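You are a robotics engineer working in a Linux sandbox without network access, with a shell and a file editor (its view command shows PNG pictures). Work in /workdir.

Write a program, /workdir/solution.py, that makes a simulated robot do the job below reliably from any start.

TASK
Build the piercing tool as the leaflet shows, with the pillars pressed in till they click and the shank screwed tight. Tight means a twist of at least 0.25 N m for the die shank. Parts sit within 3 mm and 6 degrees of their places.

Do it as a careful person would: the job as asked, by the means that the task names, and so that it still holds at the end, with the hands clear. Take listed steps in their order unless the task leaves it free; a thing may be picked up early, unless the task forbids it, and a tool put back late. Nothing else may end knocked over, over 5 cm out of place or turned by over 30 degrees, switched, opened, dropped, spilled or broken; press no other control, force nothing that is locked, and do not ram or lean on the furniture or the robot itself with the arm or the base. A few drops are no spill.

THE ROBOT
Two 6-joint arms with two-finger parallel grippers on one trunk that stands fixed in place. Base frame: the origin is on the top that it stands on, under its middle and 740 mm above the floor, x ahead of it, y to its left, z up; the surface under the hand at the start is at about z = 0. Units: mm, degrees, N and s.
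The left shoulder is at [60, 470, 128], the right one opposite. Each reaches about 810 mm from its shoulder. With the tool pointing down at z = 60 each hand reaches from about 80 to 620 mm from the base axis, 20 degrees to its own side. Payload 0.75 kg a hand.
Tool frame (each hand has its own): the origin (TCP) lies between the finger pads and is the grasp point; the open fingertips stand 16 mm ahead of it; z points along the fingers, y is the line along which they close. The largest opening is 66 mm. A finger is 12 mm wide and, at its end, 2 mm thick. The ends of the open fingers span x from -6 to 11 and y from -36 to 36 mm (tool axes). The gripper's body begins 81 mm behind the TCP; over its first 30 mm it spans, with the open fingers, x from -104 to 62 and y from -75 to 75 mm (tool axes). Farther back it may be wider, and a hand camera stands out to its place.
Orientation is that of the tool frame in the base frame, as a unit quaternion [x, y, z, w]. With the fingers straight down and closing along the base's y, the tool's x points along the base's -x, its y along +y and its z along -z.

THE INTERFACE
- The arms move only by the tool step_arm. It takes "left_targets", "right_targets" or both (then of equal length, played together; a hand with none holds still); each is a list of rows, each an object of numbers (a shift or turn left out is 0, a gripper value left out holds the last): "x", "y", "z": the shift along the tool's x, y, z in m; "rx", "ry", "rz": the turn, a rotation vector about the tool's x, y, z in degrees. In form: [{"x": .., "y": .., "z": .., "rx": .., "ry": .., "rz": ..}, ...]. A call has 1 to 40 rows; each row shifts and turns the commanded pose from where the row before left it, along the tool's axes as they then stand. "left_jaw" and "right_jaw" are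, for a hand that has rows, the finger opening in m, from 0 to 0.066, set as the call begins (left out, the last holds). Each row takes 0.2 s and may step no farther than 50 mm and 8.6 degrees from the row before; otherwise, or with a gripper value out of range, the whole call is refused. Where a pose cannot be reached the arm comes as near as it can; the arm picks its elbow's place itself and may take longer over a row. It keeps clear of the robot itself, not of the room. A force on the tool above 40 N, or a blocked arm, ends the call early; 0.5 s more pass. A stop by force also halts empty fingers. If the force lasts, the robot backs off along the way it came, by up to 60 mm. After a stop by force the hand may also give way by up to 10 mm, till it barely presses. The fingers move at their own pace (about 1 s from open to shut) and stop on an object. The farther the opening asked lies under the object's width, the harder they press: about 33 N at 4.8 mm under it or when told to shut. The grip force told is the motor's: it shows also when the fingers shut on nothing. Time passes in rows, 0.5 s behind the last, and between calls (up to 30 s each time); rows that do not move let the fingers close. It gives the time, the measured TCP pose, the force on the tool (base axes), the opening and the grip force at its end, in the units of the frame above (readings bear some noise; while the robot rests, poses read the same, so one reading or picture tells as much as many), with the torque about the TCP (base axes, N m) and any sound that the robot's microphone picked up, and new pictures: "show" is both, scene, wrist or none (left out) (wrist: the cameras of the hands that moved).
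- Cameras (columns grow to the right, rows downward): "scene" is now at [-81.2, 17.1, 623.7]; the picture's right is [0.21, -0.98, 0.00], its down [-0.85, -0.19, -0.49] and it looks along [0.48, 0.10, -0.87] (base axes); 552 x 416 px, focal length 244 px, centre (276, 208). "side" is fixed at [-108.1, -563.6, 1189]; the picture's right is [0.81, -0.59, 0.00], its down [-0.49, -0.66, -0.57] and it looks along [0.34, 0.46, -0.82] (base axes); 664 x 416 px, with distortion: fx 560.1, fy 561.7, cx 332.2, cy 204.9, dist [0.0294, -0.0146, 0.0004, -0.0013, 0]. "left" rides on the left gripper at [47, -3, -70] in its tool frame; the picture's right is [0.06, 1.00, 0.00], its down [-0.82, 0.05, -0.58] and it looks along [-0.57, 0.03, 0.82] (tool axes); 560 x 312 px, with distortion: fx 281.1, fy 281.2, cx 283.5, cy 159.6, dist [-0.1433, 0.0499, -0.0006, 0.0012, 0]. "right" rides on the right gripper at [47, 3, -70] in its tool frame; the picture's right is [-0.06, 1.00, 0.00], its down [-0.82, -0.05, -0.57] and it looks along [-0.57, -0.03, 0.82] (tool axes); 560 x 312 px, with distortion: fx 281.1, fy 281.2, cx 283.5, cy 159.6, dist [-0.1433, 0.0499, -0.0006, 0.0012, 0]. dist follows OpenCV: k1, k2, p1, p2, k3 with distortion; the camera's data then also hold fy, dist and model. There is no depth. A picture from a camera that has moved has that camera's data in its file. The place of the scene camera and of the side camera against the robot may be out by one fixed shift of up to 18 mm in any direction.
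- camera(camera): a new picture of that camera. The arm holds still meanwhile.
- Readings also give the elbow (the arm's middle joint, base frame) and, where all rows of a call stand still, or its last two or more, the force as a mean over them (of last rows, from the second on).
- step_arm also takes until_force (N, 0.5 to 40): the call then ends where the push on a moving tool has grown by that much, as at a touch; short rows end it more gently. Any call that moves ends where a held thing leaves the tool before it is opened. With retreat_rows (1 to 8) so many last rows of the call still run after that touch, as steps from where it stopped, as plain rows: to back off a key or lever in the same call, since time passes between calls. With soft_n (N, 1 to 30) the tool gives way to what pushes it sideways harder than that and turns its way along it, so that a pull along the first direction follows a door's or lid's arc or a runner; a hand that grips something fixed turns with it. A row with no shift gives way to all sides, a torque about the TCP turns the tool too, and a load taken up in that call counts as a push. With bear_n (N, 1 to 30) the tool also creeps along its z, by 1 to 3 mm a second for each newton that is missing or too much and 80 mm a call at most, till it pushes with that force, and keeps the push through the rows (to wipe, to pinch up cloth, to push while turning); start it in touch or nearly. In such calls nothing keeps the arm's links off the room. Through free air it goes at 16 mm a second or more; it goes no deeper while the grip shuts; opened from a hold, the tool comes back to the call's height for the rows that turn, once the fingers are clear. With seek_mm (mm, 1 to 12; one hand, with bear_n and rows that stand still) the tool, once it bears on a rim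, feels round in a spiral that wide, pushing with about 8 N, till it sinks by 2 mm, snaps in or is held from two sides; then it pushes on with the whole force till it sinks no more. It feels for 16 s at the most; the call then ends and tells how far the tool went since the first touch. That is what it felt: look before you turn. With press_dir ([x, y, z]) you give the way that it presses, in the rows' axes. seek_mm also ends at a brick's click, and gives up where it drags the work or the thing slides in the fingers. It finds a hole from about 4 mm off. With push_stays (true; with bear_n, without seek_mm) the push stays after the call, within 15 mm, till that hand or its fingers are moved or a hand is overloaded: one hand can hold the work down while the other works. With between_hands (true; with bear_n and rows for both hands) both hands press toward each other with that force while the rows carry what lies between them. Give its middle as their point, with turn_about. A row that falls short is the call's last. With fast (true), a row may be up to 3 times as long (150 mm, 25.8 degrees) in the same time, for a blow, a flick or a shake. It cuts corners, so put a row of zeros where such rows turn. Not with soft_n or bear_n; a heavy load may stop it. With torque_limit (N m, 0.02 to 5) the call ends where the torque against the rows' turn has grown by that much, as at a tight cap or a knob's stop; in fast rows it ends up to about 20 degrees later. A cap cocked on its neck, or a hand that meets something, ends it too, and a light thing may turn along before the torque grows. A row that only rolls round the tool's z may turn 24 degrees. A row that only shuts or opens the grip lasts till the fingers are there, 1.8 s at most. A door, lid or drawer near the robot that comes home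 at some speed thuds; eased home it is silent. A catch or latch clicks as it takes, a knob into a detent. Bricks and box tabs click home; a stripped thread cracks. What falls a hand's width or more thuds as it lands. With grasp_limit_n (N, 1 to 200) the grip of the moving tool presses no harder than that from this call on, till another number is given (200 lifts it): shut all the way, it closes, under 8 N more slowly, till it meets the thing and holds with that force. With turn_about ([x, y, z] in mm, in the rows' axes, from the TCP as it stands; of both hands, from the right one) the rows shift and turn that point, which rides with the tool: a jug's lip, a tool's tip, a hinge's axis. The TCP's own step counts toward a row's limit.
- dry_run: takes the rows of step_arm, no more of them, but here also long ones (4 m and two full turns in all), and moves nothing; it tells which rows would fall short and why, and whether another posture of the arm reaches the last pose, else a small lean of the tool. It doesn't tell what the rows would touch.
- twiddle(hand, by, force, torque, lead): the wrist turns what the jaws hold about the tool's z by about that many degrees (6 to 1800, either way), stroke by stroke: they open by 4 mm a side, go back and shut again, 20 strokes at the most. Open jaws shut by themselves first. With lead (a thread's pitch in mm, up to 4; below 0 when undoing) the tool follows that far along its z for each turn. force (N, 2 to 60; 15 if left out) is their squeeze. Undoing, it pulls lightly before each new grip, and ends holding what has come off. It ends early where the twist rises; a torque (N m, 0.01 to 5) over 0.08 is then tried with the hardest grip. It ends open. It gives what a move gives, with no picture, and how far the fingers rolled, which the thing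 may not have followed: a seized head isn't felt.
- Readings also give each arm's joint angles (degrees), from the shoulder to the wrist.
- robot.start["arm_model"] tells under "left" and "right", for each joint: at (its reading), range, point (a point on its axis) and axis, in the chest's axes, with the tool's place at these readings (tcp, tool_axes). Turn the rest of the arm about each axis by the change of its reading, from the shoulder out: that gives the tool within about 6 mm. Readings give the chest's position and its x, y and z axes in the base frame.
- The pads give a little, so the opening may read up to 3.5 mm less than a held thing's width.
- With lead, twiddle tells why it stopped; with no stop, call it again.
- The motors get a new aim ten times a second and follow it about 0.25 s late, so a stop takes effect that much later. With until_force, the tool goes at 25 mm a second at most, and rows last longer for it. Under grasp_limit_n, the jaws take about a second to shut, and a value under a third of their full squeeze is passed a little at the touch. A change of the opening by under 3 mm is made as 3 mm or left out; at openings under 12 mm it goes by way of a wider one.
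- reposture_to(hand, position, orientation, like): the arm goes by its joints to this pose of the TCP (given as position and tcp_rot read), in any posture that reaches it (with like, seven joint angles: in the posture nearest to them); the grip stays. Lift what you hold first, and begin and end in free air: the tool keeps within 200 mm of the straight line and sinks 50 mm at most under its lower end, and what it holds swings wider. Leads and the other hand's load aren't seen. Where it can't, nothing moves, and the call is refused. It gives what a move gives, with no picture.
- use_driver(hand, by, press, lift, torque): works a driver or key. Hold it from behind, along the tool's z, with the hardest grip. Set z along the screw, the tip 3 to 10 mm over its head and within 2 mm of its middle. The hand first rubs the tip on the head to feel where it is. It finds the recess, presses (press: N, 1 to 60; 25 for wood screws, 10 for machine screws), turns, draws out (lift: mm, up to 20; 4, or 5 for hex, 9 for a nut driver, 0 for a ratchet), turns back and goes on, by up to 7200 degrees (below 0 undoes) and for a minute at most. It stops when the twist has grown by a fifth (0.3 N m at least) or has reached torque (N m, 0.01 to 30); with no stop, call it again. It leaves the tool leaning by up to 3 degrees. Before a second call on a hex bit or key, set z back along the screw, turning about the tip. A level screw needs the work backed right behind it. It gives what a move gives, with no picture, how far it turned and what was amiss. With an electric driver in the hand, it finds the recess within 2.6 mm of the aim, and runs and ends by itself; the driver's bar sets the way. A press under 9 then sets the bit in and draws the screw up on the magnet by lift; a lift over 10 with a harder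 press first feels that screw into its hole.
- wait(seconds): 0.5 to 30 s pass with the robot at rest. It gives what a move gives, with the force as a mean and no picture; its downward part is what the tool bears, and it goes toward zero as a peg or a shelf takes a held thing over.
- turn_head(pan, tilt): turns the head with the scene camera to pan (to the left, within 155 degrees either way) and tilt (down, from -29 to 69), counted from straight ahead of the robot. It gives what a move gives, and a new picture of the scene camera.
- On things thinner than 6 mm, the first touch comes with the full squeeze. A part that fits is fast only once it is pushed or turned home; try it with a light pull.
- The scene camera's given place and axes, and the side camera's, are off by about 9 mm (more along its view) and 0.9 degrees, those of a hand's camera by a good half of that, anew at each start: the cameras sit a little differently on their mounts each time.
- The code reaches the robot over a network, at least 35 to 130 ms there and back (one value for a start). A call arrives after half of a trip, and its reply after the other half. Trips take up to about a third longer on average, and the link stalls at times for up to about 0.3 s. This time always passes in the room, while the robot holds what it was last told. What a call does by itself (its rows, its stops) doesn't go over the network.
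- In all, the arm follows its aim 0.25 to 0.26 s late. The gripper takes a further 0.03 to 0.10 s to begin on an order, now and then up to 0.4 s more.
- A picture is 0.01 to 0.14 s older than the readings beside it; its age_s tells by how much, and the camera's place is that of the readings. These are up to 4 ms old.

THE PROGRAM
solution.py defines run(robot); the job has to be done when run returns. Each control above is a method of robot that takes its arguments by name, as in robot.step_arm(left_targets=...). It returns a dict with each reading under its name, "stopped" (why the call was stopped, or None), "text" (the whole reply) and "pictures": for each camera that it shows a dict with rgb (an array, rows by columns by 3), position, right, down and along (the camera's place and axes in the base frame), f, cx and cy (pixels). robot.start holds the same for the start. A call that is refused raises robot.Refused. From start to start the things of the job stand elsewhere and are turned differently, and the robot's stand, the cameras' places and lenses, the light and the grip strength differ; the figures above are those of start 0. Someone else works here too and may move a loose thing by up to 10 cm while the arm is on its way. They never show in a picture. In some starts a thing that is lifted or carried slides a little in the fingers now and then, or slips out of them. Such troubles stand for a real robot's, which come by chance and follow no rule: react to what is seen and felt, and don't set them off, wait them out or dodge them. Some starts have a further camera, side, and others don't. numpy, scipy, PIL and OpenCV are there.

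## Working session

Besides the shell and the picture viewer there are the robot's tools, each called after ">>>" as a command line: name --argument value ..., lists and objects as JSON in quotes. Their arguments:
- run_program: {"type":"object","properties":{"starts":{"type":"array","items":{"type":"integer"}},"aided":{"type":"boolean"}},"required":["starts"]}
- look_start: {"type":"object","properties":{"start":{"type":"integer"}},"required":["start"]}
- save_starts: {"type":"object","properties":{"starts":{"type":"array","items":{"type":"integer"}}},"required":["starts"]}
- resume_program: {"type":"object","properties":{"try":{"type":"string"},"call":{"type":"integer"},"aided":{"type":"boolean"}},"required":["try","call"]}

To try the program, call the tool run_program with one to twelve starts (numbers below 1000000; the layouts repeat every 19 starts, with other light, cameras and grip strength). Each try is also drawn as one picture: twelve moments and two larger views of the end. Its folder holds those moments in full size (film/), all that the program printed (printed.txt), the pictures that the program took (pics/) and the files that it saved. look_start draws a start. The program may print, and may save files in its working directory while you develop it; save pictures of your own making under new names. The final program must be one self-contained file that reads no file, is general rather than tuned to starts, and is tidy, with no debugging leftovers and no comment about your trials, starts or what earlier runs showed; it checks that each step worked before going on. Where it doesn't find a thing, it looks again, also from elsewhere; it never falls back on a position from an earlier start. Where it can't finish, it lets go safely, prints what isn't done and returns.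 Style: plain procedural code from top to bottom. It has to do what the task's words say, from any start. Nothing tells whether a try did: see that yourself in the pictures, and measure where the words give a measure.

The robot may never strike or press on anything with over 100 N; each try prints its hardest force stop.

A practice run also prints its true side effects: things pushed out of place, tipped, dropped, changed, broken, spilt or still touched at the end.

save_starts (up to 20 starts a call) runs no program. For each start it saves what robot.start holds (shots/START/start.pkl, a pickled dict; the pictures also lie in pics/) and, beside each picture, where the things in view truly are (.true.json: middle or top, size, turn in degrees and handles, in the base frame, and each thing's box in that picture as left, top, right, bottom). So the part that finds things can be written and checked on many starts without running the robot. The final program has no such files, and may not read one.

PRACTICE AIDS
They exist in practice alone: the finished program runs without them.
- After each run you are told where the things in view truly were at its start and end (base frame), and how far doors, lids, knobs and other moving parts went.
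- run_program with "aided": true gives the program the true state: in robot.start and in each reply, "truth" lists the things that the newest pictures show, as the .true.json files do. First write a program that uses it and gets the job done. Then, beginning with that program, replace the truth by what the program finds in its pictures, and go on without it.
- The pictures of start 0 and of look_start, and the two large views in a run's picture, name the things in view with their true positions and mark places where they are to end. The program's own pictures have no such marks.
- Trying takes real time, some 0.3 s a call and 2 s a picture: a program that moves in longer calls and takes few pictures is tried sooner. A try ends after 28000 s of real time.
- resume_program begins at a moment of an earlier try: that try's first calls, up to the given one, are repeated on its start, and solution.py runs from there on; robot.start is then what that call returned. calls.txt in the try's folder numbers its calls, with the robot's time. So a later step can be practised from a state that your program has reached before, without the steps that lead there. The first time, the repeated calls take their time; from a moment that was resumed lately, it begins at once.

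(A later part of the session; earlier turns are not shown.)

```bash
cd /workdir; cat src/c_move.py src/d_plan.py
```

```text
# ---------------------------------------------------------------- moving an arm

ROW_KEYS = ('x', 'y', 'z', 'rx', 'ry', 'rz')


def compliance(angles):
    """How many degrees each joint gives for each newton on the TCP, by base axis."""
    places = forward(np.vstack([angles, angles + 0.01 * np.eye(6)]))[:, :3, 3]
    levers = np.degrees(places[1:] - places[0]) / 0.01 / 1000
    return np.degrees(levers / STIFFNESS[:, None])


def dead_band(arm, angles):
    """A joint rests while its aim leads it by `middle` plus or minus `half`."""
    middle = (arm.play[:, 0] - weights(angles) * [0, 1.3, 1.3, 0, 2.0, 0]
              + compliance(angles)[:, Z] * 9.81 * arm.load)
    half = (arm.play[:, 1] + [0.26, 0.3, 0.3, 0.12, 0.08, 0.3]
            + abs(weights(angles, arm.load)) * [0, 0.55, 0, 0, 0, 0])
    return middle, np.maximum(half, 0.03)


def learn_dead_band(arm, miss, sides, way):
    """Corrects the dead band of each joint that slid by what it fell short of its goal."""
    drift = np.diag([0.015 + 0.1 * way, 0.004 + 0.01 * way]) ** 2
    for joint, scatter in enumerate([0.06, 0.09, 0.15, 0.18, 0.2, 0.2]):
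        doubt = arm.play_doubt[joint] + drift
        if abs(sides[joint]) == 1:
            slope = np.array([1, sides[joint]])
            gain = doubt @ slope / (slope @ doubt @ slope + scatter ** 2)
            arm.play[joint] += gain * np.clip(miss[joint], -0.8, 0.8)
            doubt = doubt - np.outer(gain, slope @ doubt)
        arm.play_doubt[joint] = doubt


def take_aim(arm):
    """Gives the arm a known aim that holds it where it is."""
    arm.aim, arm.pushing = arm.angles + dead_band(arm, arm.angles)[0], 0
    pose = arm.shoulder @ forward(arm.aim)
    take_in(world.robot.reposture_to(
        hand=arm.name, position=pose[:3, 3].tolist(), like=list(world.reply[arm.name + '_joint angles']),
        orientation=Rotation.from_matrix(pose[:3, :3]).as_quat().tolist()))


def send(arm, aims, jaw=None, **options):
    """Plays joint aims as rows. Returns False if the robot stopped short."""
    rows, last = [], arm.aim
    for aim in aims:
        step = between(forward(last), forward(aim))
        count = int(max(length(step[:3]) / 42, length(step[3:]) / 7.8)) + 1
        poses = forward(np.linspace(last, aim, count + 1))
        rows += [dict(zip(ROW_KEYS, (between(a, b) / [1000, 1000, 1000, 1, 1, 1]).tolist()))
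                 for a, b in zip(poses, poses[1:])]
        last = aim
    if jaw is not None:
        options[arm.name + '_jaw'] = float(np.clip(jaw, 0, 66)) / 1000
    for first in range(0, len(rows), 40):
        take_in(world.robot.step_arm(**{arm.name + '_targets': rows[first:first + 40]}, **options))
        if world.reply['stopped'] or any('out of reach' in key for key in world.reply):
            take_aim(arm)
            return False
    arm.aim = last
    return True


def drive(arm, path, jaw=None, rest=1, push=None, shake=0.0, **options):
    """Leads the joints through a path of readings, ahead of their friction.

    `push` is a downward force to build up; with it the hand is taken to be in touch.
    `shake` swings the wrist's aim round by so many degrees, which frees a part that binds.
    """
    middle, half = dead_band(arm, arm.angles)
    sides = np.clip((arm.aim - arm.angles - middle - arm.pushing) / half, -1, 1)
    start, last, aims = arm.angles, arm.angles, []
    for row, angles in enumerate(path, 1):
        middle, half = dead_band(arm, angles)
        arm.pushing = -compliance(angles)[:, Z] * (push or 0) * min(1, 3 * row / len(path))
        sides = np.clip(sides + (angles - last) / [0.03, 0.06, 0.05, 0.1, 0.1, 0.15], -1, 1)
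        leads = np.clip(sides + 2 * arm.pushing / half, -1, 1)
        swing = shake * min(1, row / 2, (len(path) - row) / 3) * np.exp(1.3j * row)
        aims.append(angles + middle + half * leads + arm.pushing + [0, 0, 0, 1.2 * swing.real, swing.imag, 0])
        last = angles
    done = send(arm, aims + aims[-1:] * rest, jaw, **options)
    if done and push is None:
        hindered = length((forward(last) - forward(arm.angles))[:3, 3]) > 8 and hand_pose(arm)[Z, 3] < 180
        if not hindered:
            learn_dead_band(arm, last - arm.angles, sides, min(1, length(last - start) / 20))
        elif arm.held is None:
            take_aim(arm)
    return done


def relax(arm, jaw=None, rows=2, **options):
    """Takes all strain off the joints, so that the hand stays where it is."""
    arm.pushing = 0
    send(arm, [arm.angles + dead_band(arm, arm.angles)[0]] * rows, jaw, **options)


def eased(count):
    """Shares of a way that begin and end slowly."""
    share = np.arange(1, count + 1) / count
    return share * share * (3 - 2 * share)


def glide(arm, goal, pace=12.0, rows=2, **options):
    """Moves the hand, or the foot of what it holds, along a line by about `pace` mm a row."""
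    centre = np.eye(4) if arm.held is None else arm.held.pose
    start = hand_pose(arm) @ centre
    way = between(start, goal @ centre)
    count = int(max(length(way[:3]) / pace, length(way[3:]) / 4.5)) + rows
    path = angles_for(arm, np.array([start @ twist(way * share) for share in eased(count)]) @ inverse(centre))
    if not within_reach(path[-1], -4):
        raise Trouble(f'the {arm.name} hand cannot reach')
    return drive(arm, path, **options)


def lenient(arm, goal, point):
    """The goal for `point` on the hand, without turns too small for the wrist to make."""
    turn = between(goal, hand_pose(arm))[3:]
    return goal @ shift(*point) @ twist(np.r_[0, 0, 0, np.clip(turn, -0.3, 0.3)]) @ shift(*-point)


def settle(arm, goal, point, within, tries=4):
    """Corrects the hand till `point` on it is level with its goal or right above it."""
    for _ in range(tries):
        miss = (carry(goal, [point]) - carry(hand_pose(arm), [point]))[0]
        if length(miss * [1, 1, within / 2]) < within and length(between(goal, hand_pose(arm))[3:]) < 1:
            return
        glide(arm, lenient(arm, goal, point), pace=3)


def raised(arm, pose, height):
    """Joint angles with the hand at least that high, drawn in if it has to be."""
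    pose = shift(z=max(0, height - pose[Z, 3])) @ pose
    wrist = pose[:3, 3] - HAND * pose[:3, Z] - arm.shoulder[:3, 3]
    reach = np.sqrt(max(588 ** 2 - wrist[Z] ** 2, 1))
    if height and length(wrist[:2]) > reach:
        pose = shift(*wrist[:2] * (reach / length(wrist[:2]) - 1)) @ pose
    return np.clip(angles_for(arm, pose), LOWEST, HIGHEST)


def route(arm, goal, opening):
    """The lowest way through joint space that keeps clear of everything, if need be by a detour."""
    start, end = hand_pose(arm), angles_for(arm, goal)
    things = obstacles()
    points, pads = hand_points(arm, opening)
    ends = np.array([start, goal])
    tight = np.minimum(clearance(ends, points, pads, things), 3) - 1.5
    best = (-np.inf, None)
    near = int(length(goal[:2, 3] - start[:2, 3]) < 60)
    ways = [(height, None) for height in near * (0, 70) + (100, 130, 160, 190, 220, 260, 300)]
    ways += [(height, share) for height in (130, 190, 260) for share in (0.5, 0.1, 0.9)]
    for height, share in ways:
        tops = [raised(arm, pose, height) for pose in ends]
        corners = [arm.angles] + tops[:1] * int(start[Z, 3] < height - 5)
        if share is not None:
            corners.append(raised(arm, shift(x=90) @ hand_pose(arm, tops[0] + share * (tops[1] - tops[0])), height))
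        corners += tops[1:] * int(goal[Z, 3] < height - 5) + [end]
        path = np.vstack([np.linspace(a, b, 3 + int(abs(b - a).max() / 1.5))
                          for a, b in zip(corners, corners[1:])])
        poses = hand_pose(arm, path)
        gone = np.r_[0, np.cumsum(length(np.diff(carry(poses, [(0, 0, 0), (60, 0, 0)]), axis=0)).max(1))]
        wanted = np.minimum(np.minimum(tight[0] + 0.3 * gone, tight[1] + 0.3 * (gone[-1] - gone)), 20)
        room = np.minimum(clearance(poses, points, pads, things), guard_room(path) + 8)
        spare = (room - wanted).min() - 3 * (share is not None)
        if spare > best[0]:
            best = spare, corners
        if spare >= 0:
            break
    if best[0] < -12 or not within_reach(end, -4):
        raise Trouble(f'the {arm.name} hand has no free way')
    return best[1]


def travel(arm, goal, jaw=None):
    """Takes the hand to a pose through free air."""
    corners = route(arm, goal, max(arm.opening, jaw or 0))
    path = []
    for a, b in zip(corners, corners[1:]):
        way = between(hand_pose(arm, a), hand_pose(arm, b))
        count = int(max(length(way[:3]) / 24, abs(b - a)[:5].max() / 4, abs(b - a)[5] / 5, length(way[3:]) / 5))
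        path += [a + share * (b - a) for share in eased(count + 3)]
    arrived = drive(arm, path, jaw, rest=3)
    if arm.held is not None:
        check_grip(arm)
    if not arrived:
        raise Trouble(f'the {arm.name} arm was stopped on its way')


def over(arm, x, y, z, tilt=0.0, turn=0.0):
    """A hand pose that faces away from the shoulder, the fingers tilted outward."""
    facing = np.degrees(np.arctan2(y - arm.shoulder[Y, 3], x - arm.shoulder[X, 3]))
    return shift(x, y, z) @ about(Z, facing + turn) @ about(Y, 180 - tilt)


def park(arm):
    goal = over(arm, 320, 430 * arm.side, 260)
    if length(goal[:3, 3] - hand_pose(arm)[:3, 3]) > 30:
        travel(arm, goal)


def make_room(arm):
    for other in world.arms:
        if other is not arm:
            park(other)


# ---------------------------------------------------------------- keeping clear

def grid(xs, ys, zs):
    return np.stack(np.meshgrid(xs, ys, zs), -1).reshape(-1, 3).astype(float)


def finger_points():
    """Points on one finger, from its inner face."""
    points = []
    for z in (15.5, 12, 8, 4, 0, -6, -13, -21, -30, -40, -52, -66):
        back = 15.5 - z
        xs = np.linspace(-1.4 - 0.36 * back, 8.4 + 0.2 * back, 3 + int(back > 6) + int(back > 30))
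        points.append(grid(xs, np.linspace(0, 2.3 + 0.44 * back, 2 + int(back > 30)), [z]))
    return np.vstack(points)


CELL, LEVEL, LEVELS = 3.0, 15.0, 16
TABLE = np.stack(np.meshgrid(np.arange(0, 690, CELL), np.arange(-660, 661, CELL), [0]), -1)[:, :, 0]
HEAD_POST = kind([rod(45, 0, 60), rod(28, 60, 300)], [], DULL)
ARM_FOOT = kind([rod(70, 0, 180)], [], DULL)
FINGER = finger_points()
BODY = np.vstack([grid(np.linspace(-35, 35, 6), np.linspace(-75, 75, 11), [-81]),
                  grid(np.linspace(-104, -48, 5), np.linspace(-32, 32, 5), [-81]),
                  grid([44, 62], [-14, 0, 14], [-81, -62]),
                  grid([-110, 62], [-32, 32], [-115, -150]),
                  grid([-35, 35], [-75, 75], [-115]),
                  grid([-45, 45], [-45, 45], [-170, -220])])


def surface_of(shape):
    points = []
    for solid in shape.solids:
        for z in np.linspace(solid.low, solid.high, 2 + int((solid.high - solid.low) / 20)):
            if solid.round:
                points.append(ring(0, 0, solid.radius, z, 10)[:, :3])
            else:
                points.append(grid(*(np.linspace(-h, h, 2 + int(h / 6)) for h in solid.half), [z]))
    return carry(shape.frame, np.vstack(points))


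def hand_points(arm, opening):
    """Points on the hand and on what it holds, and the extra room that each needs."""
    points = [BODY] + [on_finger(FINGER, side, opening) for side in BOTH]
    if arm is not None and arm.held is not None:
        points.append(carry(arm.held.pose, surface_of(arm.held.kind)))
    points = np.vstack(points)
    return points, np.where(np.arange(len(points)) < len(BODY), 5.0, 0.0)


def obstacles(without=None):
    robot = [(HEAD_POST, shift(-5, 0))] + [(ARM_FOOT, shift(*arm.shoulder[:2, 3])) for arm in world.arms]
    return robot + [(part.kind, pose_of(part)) for part in placed_parts()
                    if part.on not in world.arms and part is not without]


def from_clutter(points):
    if world.room is None:
        return np.inf
    cells = np.round((points - TABLE[0, 0]) / [CELL, CELL, LEVEL]).astype(int)
    cells = np.clip(cells[..., ::-1], 0, np.array(world.room.shape) - 1)
    return world.room[cells[..., 0], cells[..., 1], cells[..., 2]]


def clearance(poses, points, pads, things, table=0.0):
    """For each pose, the least distance of its points to the things, the clutter and the table."""
    at = carry(poses, points)
    room = np.minimum(at[..., Z] - table, from_clutter(at))
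    for shape, pose in things:
        middle = carry(pose, [(0, 0, shape.height / 2)])[0]
        near = length(poses[..., :3, 3] - middle) < np.hypot(shape.radius, shape.height / 2) + 230
        if not near.any():
            continue
        local = carry(inverse(pose @ shape.frame), at[near])
        for solid in shape.solids:
            if solid.round:
                aside = np.hypot(local[..., X], local[..., Y]) - solid.radius
            else:
                x, y = abs(local[..., X]) - solid.half[X], abs(local[..., Y]) - solid.half[Y]
                aside = np.hypot(np.maximum(x, 0), np.maximum(y, 0)) + np.minimum(np.maximum(x, y), 0)
            above = np.maximum(solid.low - local[..., Z], local[..., Z] - solid.high)
            gap = np.hypot(np.maximum(aside, 0), np.maximum(above, 0)) + np.minimum(np.maximum(aside, above), 0)
            room[near] = np.minimum(room[near], gap)
    return (room - pads).min(-1)


# ---------------------------------------------------------------- choosing a grip

TILTS, ODD_TILTS = (0, 8, 16, 24, 32), (40, 48)
HEAVY = 1.13   # kg m on the shoulder, which stalls at not much more
YAWS = np.arange(0, 360, 15.0)
DETOUR, AWKWARD = 3.0, 9.0


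def grip_pose(tips, tilt, yaw):
    """The hand's pose on a part, its lowest corner `tips` above the foot."""
    angle = np.radians(tilt)
    height = tips + 4.5 * np.cos(angle) + 4.9 * abs(np.sin(angle))
    return about(Z, yaw) @ shift(z=height) @ about(Y, 180 - tilt) @ shift(*-GRIP_POINT)


def yaws_of(shape):
    return YAWS if shape.round else YAWS[::12]


def strain(arm, poses, load, opening, rise, back, things):
    """How awkward each hand pose is, with room to rise and to back off; inf if it cannot be."""
    cost = np.full(len(poses), np.inf)
    stages = np.array([shift(z=rise * share) @ poses for share in (0, 0.3, 0.65, 1)]
                      + [poses @ shift(z=-back * share) for share in (0.3, 1)])
    angles = angles_for(arm, stages)
    able = within_reach(angles, 3).all(0)
    if able.any():
        points, pads = hand_points(None, opening)
        room = clearance(stages[:, able], points, pads, things).min(0)
        angles = angles[:, able]
        cost[able] = (np.where(room > 0.8, 3 / np.maximum(room, 0.8), np.inf)
                      + np.square(np.maximum(0, 34 - angles[..., 2].min(0)) / 7)
                      + np.square(np.maximum(0, angles[..., 2].max(0) - 125) / 12)
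                      + np.square(np.maximum(0, weights(angles[0], load)[:, 1] - HEAVY) / 0.05)
                      + np.square(np.maximum(0, 16 - guard_room(angles[0])) / 6)
                      + np.square(angles[0, :, 5] / 130) + np.square(angles[0, :, 3] / 50))
    return cost


def strains(part, pose, yaws, tips, opening, rise, back):
    """For each arm and tilt, the strain of each yaw of a grip on the part at a pose.

    After a mishap odder grips come into question too, and chance has a say among them all.
    """
    things, tilts = obstacles(part), TILTS + ODD_TILTS * (world.mishaps > 0)
    return {(arm, tilt): world.mishaps * world.random.random()
            + strain(arm, pose @ grip_pose(tips, tilt, yaws), part.kind.mass, opening, rise, back, things)
            for arm in world.arms for tilt in tilts}


def ways_to_take(part, pose, rise):
    """For each arm and tilt, the least strain of taking the part, and the yaw for it."""
    shape, yaws = part.kind, yaws_of(part.kind)
    table = strains(part, pose, yaws, shape.tips, min(66, shape.width + 14), rise, shape.height - shape.tips + 12)
    return {way: (costs.min(), yaws[costs.argmin()], 0) for way, costs in table.items()}


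def out_of_sight(part, arm, pose, grips):
    """For each grip, whether something else hides the part's foot from the hand's camera."""
    eyes = (pose @ grips @ arm.camera)[:, :3, 3]
    return np.any([hidden_by(shape, carry(inverse(place), eyes), (inverse(place) @ pose)[:3, 3], 3)
                   for shape, place in obstacles(part)], 0)


def ways_to_fit(part, pose, rise):
    """Likewise for fitting it in plain sight, with room to twist it to and fro if that can be had."""
    shape, yaws, ways = part.kind, yaws_of(part.kind), {}
    for (arm, tilt), costs in strains(part, pose, yaws, shape.tips, shape.width + 6, rise, 25).items():
        costs += 3 * out_of_sight(part, arm, shift(z=rise - 6) @ pose, grip_pose(shape.tips, tilt, yaws))
        options = []
        for swing in range(0, shape.swing + 1, 15):
            spans = np.mean([np.roll(costs, -step) for step in range(1 + swing // 15)], 0)
            options.append((spans.min() + (shape.swing - swing) / 5, yaws[spans.argmin()], swing))
        ways[arm, tilt] = min(options)
    return ways


def best_move(part, taking, giving, toll):
    """The best way to take a part and put it elsewhere; `toll` weighs the hand's tilt."""
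    costs = {way: taking[way][0] + giving[way][0] + toll * (way[1] / 16) ** 2 for way in taking}
    arm, tilt = way = min(costs, key=costs.get)
    (_, yaw, _), (_, new_yaw, swing) = taking[way], giving[way]
    return Record(part=part, arm=arm, grip=grip_pose(part.kind.tips, tilt, yaw), turn=new_yaw - yaw,
                  swing=swing, cost=costs[way])


def free_places(part):
    """Places on the table with room for a part, those that both arms reach best first."""
    places = shift(*grid(np.arange(70, 430, 20), np.arange(-240, 241, 20), [0]).T)
    if not part.kind.round:
        places = np.vstack([places @ about(Z, yaw) for yaw in (0, 45, 90, 135)])
    room = clearance(places, surface_of(part.kind), 0, obstacles(part), table=-40)
    far = np.max([length(places[:, :2, 3] - arm.shoulder[:2, 3]) for arm in world.arms], 0)
    order = np.argsort(far - 3 * room)
    chosen = []
    for place in places[order][room[order] > 14]:
        if len(chosen) < 8 and all(length(place[:2, 3] - other[:2, 3]) > 35 for other in chosen):
            chosen.append(place)
    return chosen


def plan_move(part, lift, spot, rise):
    """The move that takes a part to its spot, or first to where the other hand gets it better."""
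    taking = ways_to_take(part, pose_of(part), lift)
    giving = ways_to_fit(part, pose_of(spot), rise)
    best = best_move(part, taking, giving, 1)
    best.spot, best.total = spot, best.cost
    ideal = min(way[0] + (tilt / 16) ** 2 for (_, tilt), way in giving.items())
    if best.cost > ideal + DETOUR + 1:
        for place in free_places(part):
            there = ways_to_take(part, place, 15)
            move = best_move(part, taking, there, 0.3)
            move.spot = Record(on=None, pose=place)
            move.total = DETOUR + 0.3 * move.cost + best_move(part, there, giving, 1).cost
            if move.total < best.total:
                best = move
    return best


def strain_of_taking(part, pose):
    return min(way[0] for way in ways_to_take(part, pose, 15).values())


def plan_drag(part):
    """The arm, the grip by one end and the goal with which a flat part is best slid into the open."""
    shape, things = part.kind, obstacles(part)
    ways = np.array([way * about(Z, yaw)[:2, X] for way in (30, 60) for yaw in YAWS[::2]])
    paths = np.array([shift(*share * ways.T) @ pose_of(part) for share in (0, 0.3, 0.65, 1)])
    room = clearance(paths, surface_of(shape), 0, things, table=-40)
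    later = np.array([strain_of_taking(part, pose) for pose in paths[-1]])
    later[(later > AWKWARD - 1) | (room.min(0) < np.minimum(room[0], 6) - 1)] = np.inf
    options = []
    for arm in world.arms:
        for tilt in TILTS + ODD_TILTS:
            for end in shape.middle[X] + np.multiply(BOTH, shape.patch[X] - 12):
                for grip in shift(x=end) @ grip_pose(shape.tips, tilt, yaws_of(shape)):
                    costs = np.max([strain(arm, at @ grip, 0, shape.width + 14, 0, 25, things) for at in paths], 0)
                    costs += later + (tilt / 24) ** 2
                    options.append((costs.min(), arm, grip, paths[-1, costs.argmin()]))
    best = min(options, key=lambda option: option[0])
    if best[0] == np.inf:
        raise Trouble(f'no hand can get at the {part.name}')
    return best[1:]


def can_stand(arm, pose):
    return (within_reach(angles_for(arm, pose), 6)
            and clearance(pose[None], *hand_points(arm, 66), obstacles())[0] > 15)


def view_pose(arm, point, turn):
    """A free pose from which the hand's camera sees a point at a slant, or None."""
    for ahead in (45, 70, 100, 130):
        for tilt in (8, 20, 32):
            pose = over(arm, *point, tilt, turn) @ shift(x=0.84 * ahead + 12, z=-ahead)
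            if can_stand(arm, pose):
                return pose
    return None
```

```bash
cd /workdir; cat src/d_find.py
```

```text
# ---------------------------------------------------------------- finding the parts

LEAFLET_SLOPE, MAPPED = 0.35, 500
STANDS = [(340, 130), (210, 170), (130, 240), (90, 330), (210, 340), (350, 300), (170, 470), (370, 470)]


def hues(view):
    light = np.log(view.image)
    return light[..., [0, 2]] - light[..., [1]]


def table_hue(shots):
    """The commonest hue in these pictures."""
    found = np.vstack([hues(shot.view)[shot.view.free > 0][::20] for shot in shots])
    hue = np.median(found, 0)
    for spread in (0.15, 0.08, 0.04):
        hue = found[length(found - hue) < spread].mean(0)
    return hue


def recall(shot):
    """Puts the arm's model back to the moment of a picture. Returns the camera's pose."""
    shot.arm.angles = shot.angles
    forget_local_error(shot.arm)
    return hand_pose(shot.arm) @ shot.arm.camera


def outlines(view, camera, margin):
    """The pixels that the known parts cover, with a margin in pixels."""
    mask = np.zeros_like(view.free)
    for part in placed_parts():
        points = carry(inverse(camera) @ pose_of(part), surface_of(part.kind))
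        if points[:, Z].min() > 20:
            cv2.fillConvexPoly(mask, cv2.convexHull(project(view, points).round().astype(np.int32)), 1)
    return cv2.dilate(mask, np.ones((2 * margin + 1,) * 2, np.uint8))


def from_above(view, camera, image, z):
    """A one-channel image laid out on the table's cells as if all of it lay at that height."""
    points = carry(inverse(camera) @ shift(z=z), TABLE)
    pixels = project(view, points)
    return sample(image, pixels) * (in_sight(view, pixels) & (length(points[..., :2]) < 1.5 * points[..., Z]))


def stencil(half, yaw):
    """Weighs a turned rectangle, or a disc, against the band around it."""
    reach = np.arange(-int(length(half) / CELL) - 6, int(length(half) / CELL) + 7) * CELL
    points = np.stack(np.meshgrid(reach, reach), -1) @ about(Z, yaw)[:2, :2]
    outside = length(points) - half[0] if len(half) == 1 else (abs(points) - half).max(-1)
    inner, band = outside <= 0, (outside > 6) & (outside < 15)
    return (inner / inner.sum() - band / band.sum()).astype(np.float32)


def strange_edges(view, camera):
    """The pixels on and between sharp edges that lie on known parts and do not belong to them."""
    known = traced(view, [(part.kind, inverse(camera) @ pose_of(part)) for part in placed_parts()], 7)
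    inside = cv2.erode(outlines(view, camera, 0), np.ones((5, 5), np.uint8))
    ridges = ridges_of(view).max(0)
    edges = (ridges > 0.45) * (ridges > cv2.GaussianBlur(ridges, (0, 0), 4) + 0.08) * inside * (1 - known)
    return cv2.morphologyEx(edges, cv2.MORPH_CLOSE, cv2.getStructuringElement(cv2.MORPH_ELLIPSE, (21, 21)))


def sightings(shot, shape, near, floor):
    """Places where a patch has about the part's outline: on the table, or on a flat part as its `floor`.

    Against the table the part shows by its hue, against other parts by its edges.
    """
    camera, view = recall(shot), shot.view
    like = np.clip(1.3 - 1.3 * length(hues(view) - shot.arm.table_hue - shape.hue) / length(shape.hue), 0, 1)
    like = np.where(outlines(view, camera, 2), 0 if floor is None else strange_edges(view, camera), like)
    places = TABLE + [0, 0, 0 if floor is None else pose_of(floor)[Z, 3] + floor.kind.middle[Z]]
    patch = from_above(view, camera, like.astype(np.float32), places[0, 0, Z] + shape.middle[Z])
    yaws = [0] if shape.round else range(0, 180, 9)
    scores = np.array([cv2.filter2D(patch, -1, stencil(shape.patch, yaw)) for yaw in yaws])
    best = scores.max(0)
    if near is not None:
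        best[length(places - near) > 150] = 0
    if floor is not None:
        best[(abs(carry(inverse(pose_of(floor)), places)[..., :2]) > floor.kind.patch + CELL).any(-1)] = 0
    peaks = np.argwhere((best > 0.2) & (best == cv2.dilate(best, np.ones((11, 11), np.uint8))))
    return [Record(strength=best[i, j], shot=shot, shape=shape, place=places[i, j],
                   yaw=yaws[scores[:, i, j].argmax()], score=0.0) for i, j in peaks]


def beliefs():
    return (world.doubt.copy(), [(arm.errors.copy(), arm.last_look) for arm in world.arms],
            [(part.kind, part.pose) for part in world.parts])


def believe(doubt, arms, parts):
    world.doubt = doubt.copy()
    for arm, (errors, last_look) in zip(world.arms, arms):
        arm.errors, arm.last_look = errors.copy(), last_look
    for part, (shape, pose) in zip(world.parts, parts):
        part.kind, part.pose = shape, pose


def matches(part, shots):
    """Matches the part in each picture. Returns the fits of those that show it."""
    fits = []
    for shot in shots:
        recall(shot)
        match(shot.arm, shot.view, [part])
        fits += [part.fit] * (part.fit is not None)
    return fits


def agreement(fits):
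    return sum(fit.share * fit.count for fit in fits) / (sum(fit.count for fit in fits) + 15)


def try_place(part, sighting, stance, shots):
    """Supposes that the part is where one picture shows a patch. Returns how well all bear it out.

    `stance` turns the part on that patch; if it also raises it, the part rests on something else.
    """
    part.kind, first, propped = sighting.shape, sighting.shot, stance[Z, 3] > 0
    pose = shift(*sighting.place) @ about(Z, sighting.yaw) @ stance @ shift(x=-part.kind.middle[X])
    eye = (inverse(pose) @ recall(first))[:3, 3]
    lay(part, pose, 4)
    part.pose = pose
    loosen(part, [100, 100, 8 if propped else sighting.place[Z] > 0, 6 * propped * (not part.kind.lying), 6 * propped, 0])
    slope = slope_of(part) - adjoint(inverse(pose) @ hand_pose(first.arm)) @ slope_of(first.arm)
    slope = np.linalg.svd(eye[None])[2][1:] @ slope[:3]
    learn(slope, slope @ world.doubt @ slope.T, np.zeros(2), (9 if propped else 4) ** 2 * np.eye(2))
    fits = matches(part, [first])
    if not (is_good(part.fit) and part.fit.share > 0.5):
        return 0.0 if part.fit is None else min(part.fit.share, 0.5) / 2
    fits += matches(part, [shot for shot in shots if shot is not first])
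    score = agreement(fits)
    if part.last_seen is not None:
        room = clearance(pose_of(part)[None], surface_of(part.kind), 0, obstacles(part))[0]
        score -= 0.15 * (from_clutter(pose_of(part)[:3, 3]) < CELL) + 0.3 * (room < -4) + 0.03 * propped
    return score if sum(map(is_good, fits)) > 1 else min(score, 0.5)


def postures(part):
    """A part rests upright at first; one that has gone missing may lie on its side."""
    fallen = part.name in FALLEN and part.last_seen is not None
    return [KINDS[part.name]] + ([FALLEN[part.name]] if fallen else [])


def stances(part, sighting, propped):
    """How a part may be turned on a patch, flat or `propped`; of the upright ones only the rack's ends differ."""
    shape = sighting.shape
    if shape.lying:
        turns = range(0, 360, 180 if shape.patch[X] > 2 * shape.patch[Y] else 45)
    elif part.last_seen is not None:
        turns = [180 * (about(Z, sighting.yaw)[:3, X] @ part.last_seen[:3, X] < 0)]
    else:
        turns = [0, 180] if part is world.rack else [0]
    if not propped:
        return about(Z, turns)
    axes = () if shape.round else (Y,) if shape.lying else (X, Y)
    slants = [shift(z=18)] + [shift(z=12) @ about(axis, side * 16) for axis in axes for side in BOTH]
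    return [about(Z, turn) @ slant for turn in turns for slant in slants]


def weigh(part, sighting, shots, propped):
    """Notes how well the pictures bear out a sighting at best, and what would follow from it."""
    before = beliefs()
    for stance in stances(part, sighting, propped):
        score = try_place(part, sighting, stance, shots)
        if score > sighting.score:
            sighting.score, sighting.beliefs = score, beliefs()
        believe(*before)
    take_in(world.reply)


def could_be_at(part, place):
    """A part that has gone missing is sought where the table is known to be free."""
    if part.last_seen is None:
        return True
    mapped = abs(place[Y]) < MAPPED - 20 or length(place - part.last_seen[:3, 3]) < 130
    return mapped and from_clutter(place) > 0


def weigh_all(part, shots, near, floors):
    """Weighs the sightings on these floors, the strongest first, and returns them."""
    seen = [one for shape in postures(part) for shot in shots for floor in floors
            for one in sightings(shot, shape, near, floor) if could_be_at(part, one.place)]
    tried = []
    for one in sorted(seen, key=lambda one: -one.strength):
        again = sum(other.shape is one.shape and length(one.place - other.place) < 15 for other in tried)
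        elsewhere = any(other.score > 0.65 and length(one.place - other.place) > 25 for other in tried)
        if len(tried) < 120 and again < 3 and not elsewhere:
            tried.append(one)
            weigh(part, one, shots, False)
    return tried


def candidates(part, shots, near=None):
    """The sightings that may be the part, the likeliest first. A lost one may rest on another."""
    tried = weigh_all(part, shots, near, [None])
    if part.last_seen is not None and all(one.score < 0.6 for one in tried):
        tried += weigh_all(part, shots, near, [other for other in placed_parts() if not KINDS[other.name].round])
    if part.last_seen is not None and all(one.score < 0.6 for one in tried):
        for one in sorted(tried, key=lambda one: length(one.place - part.last_seen[:3, 3]) / 400 - one.score)[:6]:
            weigh(part, one, shots, True)
    return sorted(tried, key=lambda one: -one.score)


def find(part, shots, near=None):
    """Gives the part the place that the pictures bear out best, if any is good enough."""
    for best in candidates(part, shots, near)[:1]:
        if best.score > 0.55:
            believe(*best.beliefs)


def map_clutter(shots):
    """Maps how far each point between the shoulders is from whatever else stands on the table.

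    Space is empty where a camera sees the bare table through it. What is tall and wide is
    a leaflet, which leans back; the rest is taken to be no higher than a hand is wide.
    """
    seen = np.zeros(TABLE.shape[:2], bool)
    empty = np.zeros((LEVELS,) + seen.shape, bool)
    heights = LEVEL * np.arange(LEVELS)[:, None, None]
    for shot in shots:
        camera, view = recall(shot), shot.view
        bare = (length(hues(view) - shot.arm.table_hue) < 0.085).astype(np.uint8)
        bare = cv2.morphologyEx(bare, cv2.MORPH_OPEN, np.ones((7, 7), np.uint8))
        seen |= from_above(view, camera, 1 - outlines(view, camera, 10), 0) > 0
        for level in range(LEVELS):
            empty[level] |= from_above(view, camera, bare, level * LEVEL) > 0
    ground = ndimage.binary_opening(seen & ~empty[0] & (abs(TABLE[..., Y]) < MAPPED), iterations=2)
    solid = np.logical_and.accumulate(ground & ~empty)
    leaflets = ndimage.binary_opening(solid[-1] & (TABLE[..., X] > 300), np.ones((15, 8)))
    leaflets = ndimage.binary_closing(np.logical_or.accumulate(leaflets, 1), np.ones((35, 1)))
    solid[1:] |= solid[:-1].copy()
    solid = solid & (heights <= 90) & ~leaflets | (CELL * np.cumsum(leaflets, 1) > LEAFLET_SLOPE * heights)
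    solid[0, 0, 0] = True
    world.room = ndimage.distance_transform_edt(~solid, sampling=(LEVEL, CELL, CELL)).astype(np.float32)
    take_in(world.reply)


def visit(arm, pose):
    """Takes a picture from a pose. Returns None if the hand cannot get there."""
    make_room(arm)
    if pose is None or not can_stand(arm, pose):
        return None
    try:
        travel(arm, pose, 66)
    except Trouble:
        return None
    return Record(arm=arm, view=look(arm), angles=arm.angles)


def nearer_arm(point):
    return min(world.arms, key=lambda arm: length(point[:2] - arm.shoulder[:2, 3]))


def locate(part, shots):
    """Finds a part in closer pictures of whatever looks like it in these."""
    looked = []
    for one in candidates(part, shots):
        if part.pose is None and len(looked) < 4 and all(length(one.place - other) > 25 for other in looked):
            looked.append(one.place)
            arm, closer = nearer_arm(one.place), [one.shot]
            for turn in (35, -35, 0, 70, -70):
                if len(closer) < 4:
                    shot = visit(arm, view_pose(arm, one.place + [0, 0, 15 + one.shape.middle[Z]], turn))
                    closer += [shot] if shot else []
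            find(part, closer, one.place)


def survey(height, turn, near=None):
    """Pictures of the whole table, or those three that show most of what is round a point."""
    stands = [(arm, over(arm, x, y * arm.side, height, -12, turn)) for arm in world.arms for x, y in STANDS]
    if near is not None:
        ranks = np.argsort([length(carry(pose, [(-50, 0, 0)])[0, :2] - near[:2]) for _, pose in stands])
        stands = [stands[number] for number in sorted(ranks[:3])]
    return [shot for shot in (visit(*stand) for stand in stands) if shot]


def missing_parts():
    return [part for part in world.parts if part.pose is None]


def search():
    """Finds every part whose place is not known: round its last place, then all over the table."""
    for part in missing_parts():
        if part.last_seen is not None:
            locate(part, survey(200, 0, part.last_seen[:3, 3]))
    for height, turn in ((220, 0), (190, 20), (160, -20)):
        if missing_parts():
            shots = survey(height, turn)
            if world.room is None:
                for arm in world.arms:
                    arm.table_hue = table_hue([shot for shot in shots if shot.arm is arm])
                for part in missing_parts():
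                    find(part, shots)
                map_clutter(shots)
            for part in missing_parts():
                locate(part, shots)
                if part.pose is not None and part.last_seen is None:
                    map_clutter(shots)
    if missing_parts():
        raise Trouble(f'the {missing_parts()[0].name} is nowhere to be seen')
```

```bash
cd /workdir; cat src/e_hands.py
```

```text
# ---------------------------------------------------------------- taking and leaving a part

LIGHT_GRIP, FULL_GRIP = 10, 200


def forget(part):
    for arm in world.arms:
        if arm.held is part:
            arm.held, arm.load = None, 0.0
    part.last_seen, part.pose, part.on, part.place = pose_of(part), None, None, None


def lose(part):
    forget(part)
    raise Trouble(f'the {part.name} is not where it was')


def look_at(arm, part):
    view = look(arm)
    if not is_good(part.fit):
        loosen(part, [2, 2, 0, 0, 0, 0])
        match(arm, view, [part])
    if part.fit is None or part.fit.share < 0.28:
        part.misses = MISSES
        raise Trouble(f'the {part.name} does not show where it was')


def check_grip(arm):
    if not -4.5 < arm.opening - arm.width < 2.5:
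        lose(arm.held)


def look_in_hand(arm):
    look(arm)
    check_grip(arm)


def close_on(arm, part, goal, squeeze=FULL_GRIP):
    """Shuts the fingers on a part once the hand is at the goal."""
    glide(arm, lenient(arm, goal, GRIP_POINT), 2)
    settle(arm, goal, GRIP_POINT, 1.0)
    if part.kind.lying and part.kind.tips < 2:
        glide(arm, lenient(arm, shift(z=-2) @ goal, GRIP_POINT), 2, push=1)
    if squeeze == FULL_GRIP:
        relax(arm, 0, 4, grasp_limit_n=squeeze)
    else:
        drive(arm, [arm.angles] * 8, 0, push=1, grasp_limit_n=squeeze)
    hand_over(part, arm)
    arm.held, arm.width = part, part.kind.width
    loosen(part, [0.7, 0.7, 0.3, 1, 1, 0.1 if part.kind.round else 1])
    check_grip(arm)


def backed(arm, pose, way, spare):
    """A hand pose drawn back along the fingers by `way`, or as far as the arm reaches."""
    poses = pose @ shift(z=-np.linspace(way, 0, 12))
    return poses[within_reach(angles_for(arm, poses), spare).argmax()]


def pick(arm, part, grip, squeeze=FULL_GRIP):
    shape = part.kind
    make_room(arm)
    for gap, spread in ((45, 40), (14, 14)):
        travel(arm, backed(arm, pose_of(part) @ grip, shape.height - shape.tips + gap, 2), min(66, shape.width + spread))
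        look_at(arm, part)
    glide(arm, pose_of(part) @ grip @ shift(z=-6), 6)
    look_at(arm, part)
    close_on(arm, part, pose_of(part) @ grip, squeeze)


def lift(arm, rise):
    part = arm.held
    spot, arm.load = Record(on=None, pose=upright(pose_of(part))), part.kind.mass
    for _ in range(3):
        draw_up(arm, spot, rise - 3, 13)
        may_have_slipped(part, 1, 0.3)
        look_in_hand(arm)
        if foot_of(part, spot)[Z] > rise - 10:
            return
    raise Trouble(f'the {part.name} does not come free')


def foot_of(part, spot):
    return (inverse(pose_of(spot)) @ pose_of(part))[:3, 3]


def holding_at(part, spot, x=0.0, y=0.0, z=0.0):
    """The hand's pose with the held part level and its foot at this point from the spot."""
    return pose_of(spot) @ shift(x, y, z) @ inverse(part.pose)


def move_foot(arm, spot, x, y, z, pace=2, **options):
    part = arm.held
    glide(arm, lenient(arm, holding_at(part, spot, x, y, z), part.pose[:3, 3]), pace, **options)
    check_grip(arm)
    if 'push' not in options and foot_of(part, spot)[Z] > z + 7:
        may_have_slipped(part, 4, 10)
        raise Trouble(f'the {part.name} meets something too soon')


def let_go(arm, carrier):
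    part = arm.held
    hand_over(part, carrier)
    arm.held, arm.load = None, 0.0
    relax(arm, min(66, arm.width + 9), 4)


def back_off(arm, way):
    glide(arm, backed(arm, hand_pose(arm), way, -3), 8)


def leave(arm, part):
    back_off(arm, max(25, part.kind.height - part.kind.tips + 12))


def leave_on_table(arm, doubt):
    part = arm.held
    let_go(arm, None)
    lay(part, pose_of(part), doubt)
    leave(arm, part)
    look_at(arm, part)


def drag(part):
    """Slides a flat part along the table to where a hand can take it by its middle."""
    arm, grip, goal = plan_drag(part)
    log('==== drag', part.name, arm.name, 180 - lean(grip), goal[:2, 3] - pose_of(part)[:2, 3])
    pick(arm, part, grip)
    glide(arm, shift(*(goal - pose_of(part))[:2, 3]) @ hand_pose(arm), 6, push=0)
    leave_on_table(arm, 3)


def set_down(arm, spot):
    """Stands the held part on the table."""
    part = arm.held
    travel(arm, holding_at(part, spot, z=14))
    look_in_hand(arm)
    move_foot(arm, spot, 0, 0, 4)
    for push in (0, 0.5, 1, 1.5, 2):
        foot = foot_of(part, spot)
        if foot[Z] > 0.5:
            move_foot(arm, spot, *foot[:2], -0.5, push=push)
    leave_on_table(arm, 1.5 + lean(spot.pose) / 10)


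def best_place(arm, part, grip, slant):
    """The least strain of standing the part on the table from a grip, and the place for it."""
    places = np.vstack([place @ about(Z, yaws_of(part.kind)) for place in free_places(part)])
    places = places @ shift(z=part.kind.radius * np.sin(np.radians(slant))) @ about(Y, slant)
    costs = strain(arm, places @ grip, part.kind.mass, part.kind.width + 9, 15, 25, obstacles(part))
    return costs.min(), Record(on=None, pose=places[costs.argmin()])


def put_aside(arm, slant=0.0):
    cost, spot = best_place(arm, arm.held, inverse(arm.held.pose), slant)
    if cost == np.inf:
        raise Trouble(f'there is no room for the {arm.held.name}')
    set_down(arm, spot)


# Tilts and yaws of the grips on a lying part in which the fingers point toward its foot.
SLANTS = [(44, 180), (50, 180), (-30, 0), (-36, 0)]


def stand_up(part):
    """Takes a lying part aslant and stands it on its foot, or first lays it where that is easier."""
    shape = part.kind
    standing = Record(kind=KINDS[part.name], name=part.name)
    places = np.vstack([place @ about(Z, (0, 180)) for place in free_places(part)])
    poses, things = np.vstack([[pose_of(part)], places]), obstacles(part)
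    ways = []
    for arm in world.arms:
        for tilt, yaw in SLANTS:
            grip = grip_pose(shape.tips, tilt, yaw)
            costs = strain(arm, poses @ grip, shape.mass, min(66, shape.width + 14), 15, shape.height + 12, things)
            ways.append((costs + best_place(arm, standing, inverse(shape.frame) @ grip, shape.rights)[0], arm, grip))
    later = np.min([costs[1:] for costs, _, _ in ways], 0)
    taking = ways_to_take(part, poses[0], 15)
    moves = [best_move(part, taking, ways_to_take(part, place, 15), 0.3) for place in places]
    relay = np.argmin([move.cost for move in moves] + later)
    costs, arm, grip = min(ways, key=lambda way: way[0][0])
    log('==== stand', part.name, arm.name, costs[0], moves[relay].cost, later[relay])
    if costs[0] < later[relay] + 0.3 * moves[relay].cost + 2 * DETOUR:
        pick(arm, part, grip)
        lift(arm, 15)
        part.kind = standing.kind
        put(part, arm, part.pose @ shape.frame, [0.5, 0.5, 0.8, 1.5, 1.5, 0.1])
        put_aside(arm, shape.rights)
    elif moves[relay].cost + later[relay] < np.inf:
        move = moves[relay]
        pick(move.arm, part, move.grip)
        lift(move.arm, 15)
        set_down(move.arm, Record(on=None, pose=places[relay]))
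    else:
        drag(part)


# ---------------------------------------------------------------- fitting a part

# Ever greater efforts on a part that binds: the push, and whether to twist or rock it too.
EFFORTS = [(1, False), (2.5, False), (2.5, True), (4, False), (4, True), (6, True), (8, True)]
HOPS = [(0, 0)] * 4 + [(0.7 + 0.09 * n) * np.array([np.cos(2.4 * n), np.sin(2.4 * n)]) for n in range(12)]


def swing(spot):
    """Turns a spot to the other of its two headings."""
    spot.pose, spot.swing = spot.pose @ about(Z, spot.swing), -spot.swing


def work(arm, spot, way, push):
    """Moves the held part along its guide. Returns how far it went down."""
    part = arm.held
    foot = foot_of(part, spot)
    rock = abs(push) > 1 and not part.kind.round
    move_foot(arm, spot, *foot[:2] - np.clip(foot[:2], -1.2, 1.2), foot[Z] - way, 3,
              rows=10 if rock else 2, push=push, shake=0.8 * rock)
    return foot[Z] - foot_of(part, spot)[Z]


def sink(arm, spot, depth, efforts, stride):
    """Works the held part down to a height with so many of the efforts. Returns the height reached."""
    effort = 0
    for _ in range(40):
        left = foot_of(arm.held, spot)[Z] - depth
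        if left < 0.7 or effort >= (min(efforts, 3) if left < 2 else efforts):
            break
        push, turning = EFFORTS[effort]
        if turning:
            swing(spot)
        way = min(1.5 if effort else stride, left)
        gained = work(arm, spot, way, push)
        if gained > 0.6 * way + push / 3 - 0.4:
            effort = 0
        elif effort or gained < 0.5:
            effort += 1
        if turning:
            may_have_slipped(arm.held, 1.5, 0.5)
            look_in_hand(arm)
    return foot_of(arm.held, spot)[Z]


def draw_up(arm, spot, height, stride=8):
    """Draws the held part up to a height, pulling harder only while it stays behind."""
    pull = 1
    while pull < 9 and foot_of(arm.held, spot)[Z] < height:
        way = min(height + 1 - foot_of(arm.held, spot)[Z], stride)
        if work(arm, spot, -way, -pull) > -0.4 * way:
            pull *= 2


def land(arm, spot, aside, mouth):
    """Brings the held part's foot down to the mouth of its guide."""
    part = arm.held
    move_foot(arm, spot, *aside, mouth + 8, 4)
    look_in_hand(arm)
    move_foot(arm, spot, *aside, mouth + 4)
    settle(arm, holding_at(part, spot, *aside, mouth + 4), part.pose[:3, 3], 0.7, 2)
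    move_foot(arm, spot, *aside, mouth - 1, push=0)


def thread(arm, spot, mouth):
    """Sets the held part into its guide; where it lands on the rim, it hops and tries again."""
    part = arm.held
    for hop in HOPS:
        land(arm, spot, hop, mouth)
        if sink(arm, spot, mouth - 6, 3 if part.kind.round else 2, 2.5) < mouth - 0.9:
            sink(arm, spot, mouth - 6, 5, 2.5)
        may_have_slipped(part, 1.5, 0.3)
        look_in_hand(arm)
        if foot_of(part, spot)[Z] < mouth - 4 and lean(pose_of(part)) < 7:
            return
        draw_up(arm, spot, mouth + 2)
        swing(spot)
    raise Trouble(f'the {part.name} does not go on')


def set_on(arm, spot, mouth, seat):
    """Sets a part that binds on its guide, and lets it sink as far as it goes easily."""
    for hop in HOPS[2:8]:
        land(arm, spot, hop, mouth)
        if sink(arm, spot, seat, 2, 3) < mouth - 4:
            return


def lower(arm, spot, seat):
    """Lowers a threaded part toward its seat; where it catches, it comes up a little and tries again."""
    part = arm.held
    for hop in HOPS[2:8]:
        stride = 10 if foot_of(part, spot)[Z] > seat + 20 else 4
        height = sink(arm, spot, seat, 7, stride)
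        if height < seat + 2:
            return
        draw_up(arm, spot, height + 2.5)
        may_have_slipped(part, 1.5, 0.5)
        look_in_hand(arm)
        move_foot(arm, spot, *hop, height + 2)
    sink(arm, spot, seat, 2, 4)


def pass_through(arm, spot, guide, below):
    """Leans the held punch in its guide till its tip finds the hole in the part below."""
    part, home = arm.held, spot.on
    pivot = foot_of(guide, home)[Z] + guide.kind.solids[0].high / 2
    for hop in HOPS[2:]:
        holes = carry(inverse(pose_of(home)) @ pose_of(below), np.array(below.kind.holes)[:, [0, 1, 3]])
        x, y, mouth = holes[length(holes[:, :2]).argmin()]
        turn = np.degrees([0.75 * y + hop[Y], -0.75 * x - hop[X], 0]) / (pivot - mouth)
        turn = twist(np.r_[0, 0, 0, turn / max(1, length(turn) / 4.5)])
        spot.pose = shift(z=pivot) @ turn @ shift(z=-pivot) @ about(Z, heading(spot.pose))
        move_foot(arm, spot, 0, 0, foot_of(part, spot)[Z])
        sink(arm, spot, mouth + 3, 7, 10)
        if sink(arm, spot, mouth - 3.5, 3, 3) < mouth - 1.8:
            return
        draw_up(arm, spot, mouth + 2)
        may_have_slipped(part, 1.5, 0.3)
        look_in_hand(arm)


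def inspect(arm, part):
    """Looks at a part till it has shown from two sides. Returns the pictures and how often it showed."""
    shots, seen = [], 0
    for turn in (45, -45, 0, 90, -90):
        shot = seen < 2 and visit(arm, view_pose(arm, carry(pose_of(part), [(0, 0, 0.7 * part.kind.height)])[0], turn))
        if shot:
            shots.append(shot)
            seen += is_good(part.fit)
    return shots, seen


def press(part, seat, most, opening):
    """Presses the part's higher end down with the fingertips, ever harder, till it clicks or sits.

    A long part goes down only a little below its other end. Returns the arm that did it.
    """
    shape = part.kind
    top = shape.height if shape.round else shape.solids[0].high
    other, end = sorted((shift(*side * shape.end) for side in BOTH), key=lambda end: (pose_of(part) @ end)[Z, 3])
    floor = seat if shape.round else max(seat, (pose_of(part) @ other)[Z, 3] - 5)
    table = strains(part, upright(pose_of(part) @ end), YAWS, top, opening, 20, 0)
    arm, tilt = min(table, key=lambda way: table[way].min() + (way[1] / 16) ** 2)
    if table[arm, tilt].min() == np.inf:
        raise Trouble(f'no hand can press the {part.name}')
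    grip = about(Z, YAWS[table[arm, tilt].argmin()]) @ shift(x=3 * (tilt > 0)) @ grip_pose(top, tilt, 0)
    make_room(arm)
    travel(arm, shift(z=18) @ upright(pose_of(part) @ end) @ grip, 30)
    look(arm)
    start = upright(pose_of(part) @ end) @ grip
    glide(arm, shift(z=5) @ start, 4, jaw=opening)
    settle(arm, shift(z=5) @ start, GRIP_POINT, 1.0)
    goal, push = shift(z=floor + grip[Z, 3] - start[Z, 3] - 0.5) @ start, 1
    world.sounds.clear()
    for _ in range(25):
        left = hand_pose(arm)[Z, 3] - goal[Z, 3]
        if push > most or world.sounds or left < 0.5 and floor > seat + 1:
            break
        if not glide(arm, lenient(arm, shift(z=max(left - 3, 0)) @ goal, GRIP_POINT), 2, rows=4, push=push):
            break
        gained = left - (hand_pose(arm)[Z, 3] - goal[Z, 3])
        if left < 1 or gained < (2 if push + 4 <= most else 0.15):
            push += 4
    relax(arm)
    sunk = start[Z, 3] - max(hand_pose(arm)[Z, 3], goal[Z, 3] + 0.5)
    part.pose = part.pose @ shift(z=-sunk if shape.round else -sunk / 2)
    loosen(part, [0.2, 0.2, 1.2 if shape.round else 1 + abs(sunk) / 2, 2, 2, 0])
    glide(arm, shift(z=max(start[Z, 3] - goal[Z, 3], 0) + 18) @ goal, 5)
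    return arm


# ---------------------------------------------------------------- screwing

PITCH = 1.5
TIGHT = 0.42   # N m, with a margin for the wrist's friction
CREEP = 1.1    # the last of the thread, which is turned slowly


def plan_strokes(part, axis):
    """The arm, the tilt and the run of yaws, clockwise, with which a hand can turn the part best."""
    best = (-np.inf,)
    table = strains(part, axis, YAWS, part.kind.tips, part.kind.width + 10, 16, 0)
    for (arm, tilt), costs in table.items():
        spins = angles_for(arm, axis @ grip_pose(part.kind.tips, tilt, YAWS))[:, 5]
        for first in range(24):
            count = 0
            while (count < 17 and costs[(first - count) % 24] < 4 + world.mishaps
                   and (count == 0 or abs(spins[(first - count) % 24] - spins[(first - count + 1) % 24]) < 60)):
                count += 1
            score = count - tilt / 2 - np.mean([costs[(first - n) % 24] for n in range(max(count, 1))])
            if count > 3 and score > best[0]:
                best = score, arm, tilt, 15.0 * first, 15.0 * (first - count + 1)
    if len(best) == 1:
        raise Trouble(f'no hand can turn the {part.name}')
    return best[1:]


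def orbit(arm, axis, tilt, start, end, slow=False, **options):
    """Swings the hand round a vertical axis from one yaw to another. Returns the yaw reached."""
    way = abs(end - start)
    yaws = np.linspace(start, end, int(way) + 3)[1:] if slow else start + (end - start) * eased(int(way / 6) + 3)
    path = angles_for(arm, axis @ grip_pose(0, tilt, yaws))
    return end if drive(arm, path, **options) else yaws[length(path - arm.angles).argmin()]


def tighten(arm, axis, tilt, yaw, end):
    """Turns on slowly with a firm grip, and by small steps where the twist rises. Returns the yaw reached."""
    relax(arm, 0, 5, grasp_limit_n=FULL_GRIP)
    wary = 0
    while yaw > end and arm.torque[Z] < TIGHT:
        wary = 3 if arm.torque[Z] > 0.17 else wary - 1
        step = np.degrees((TIGHT - max(arm.torque[Z], 0)) / STIFFNESS[5]) if wary > 0 else min(30, yaw - end)
        goal = yaw - max(step, 0.5)
        yaw = orbit(arm, axis, tilt, yaw, goal, True, push=1, **({} if wary > 0 else {'torque_limit': 0.12}))
        wary = 5 if yaw > goal else wary
        log('   tighten %.1f' % yaw, arm.angles[5].round(2), arm.torque, truth_of('shank'))
        check_grip(arm)
    return yaw


def screw(part, plate, seat):
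    """Runs the shank down with a light grip, and turns the last of the thread with a firm one."""
    tips = part.kind.tips
    arm, tilt, start, end = plan_strokes(part, pose_of(plate) @ shift(z=seat))
    grip = pose_of(plate) @ grip_pose(foot_of(part, plate)[Z] + tips, tilt, start)
    pick(arm, part, inverse(pose_of(part)) @ grip, LIGHT_GRIP)
    for _ in range(int(3600 / (start - end))):
        height, yaw, tight = foot_of(part, plate)[Z], start, False
        free = min(start - end, (height - seat - CREEP) * 360 / PITCH)
        axis = pose_of(plate) @ shift(z=max(height - 0.5, seat) + tips + 0.5)
        if free > 20:
            yaw = orbit(arm, axis, tilt, start, start - free, push=1, torque_limit=0.2)
        if yaw > end + 10:
            yaw = tighten(arm, axis, tilt, yaw, end)
            tight = arm.torque[Z] >= TIGHT
        let_go(arm, plate)
        put(part, plate, shift(z=max(height - PITCH * (start - yaw) / 360, seat)), [0.4, 0.4, 1.0, 1, 1, 0.1])
        look_at(arm, part)
        log('stroke', tilt, start - yaw, 'h %.1f %.1f' % (height, foot_of(part, plate)[Z]), truth_of('shank'), truth_of('plate'))
        if tight:
            leave(arm, part)
            return arm
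        axis = pose_of(plate) @ shift(z=foot_of(part, plate)[Z] + tips + 0.5)
        orbit(arm, shift(z=0.5) @ axis, tilt, yaw, start)
        look_at(arm, part)
        close_on(arm, part, axis @ grip_pose(0, tilt, start), LIGHT_GRIP)
    let_go(arm, plate)
    raise Trouble('the shank does not get tight')
```

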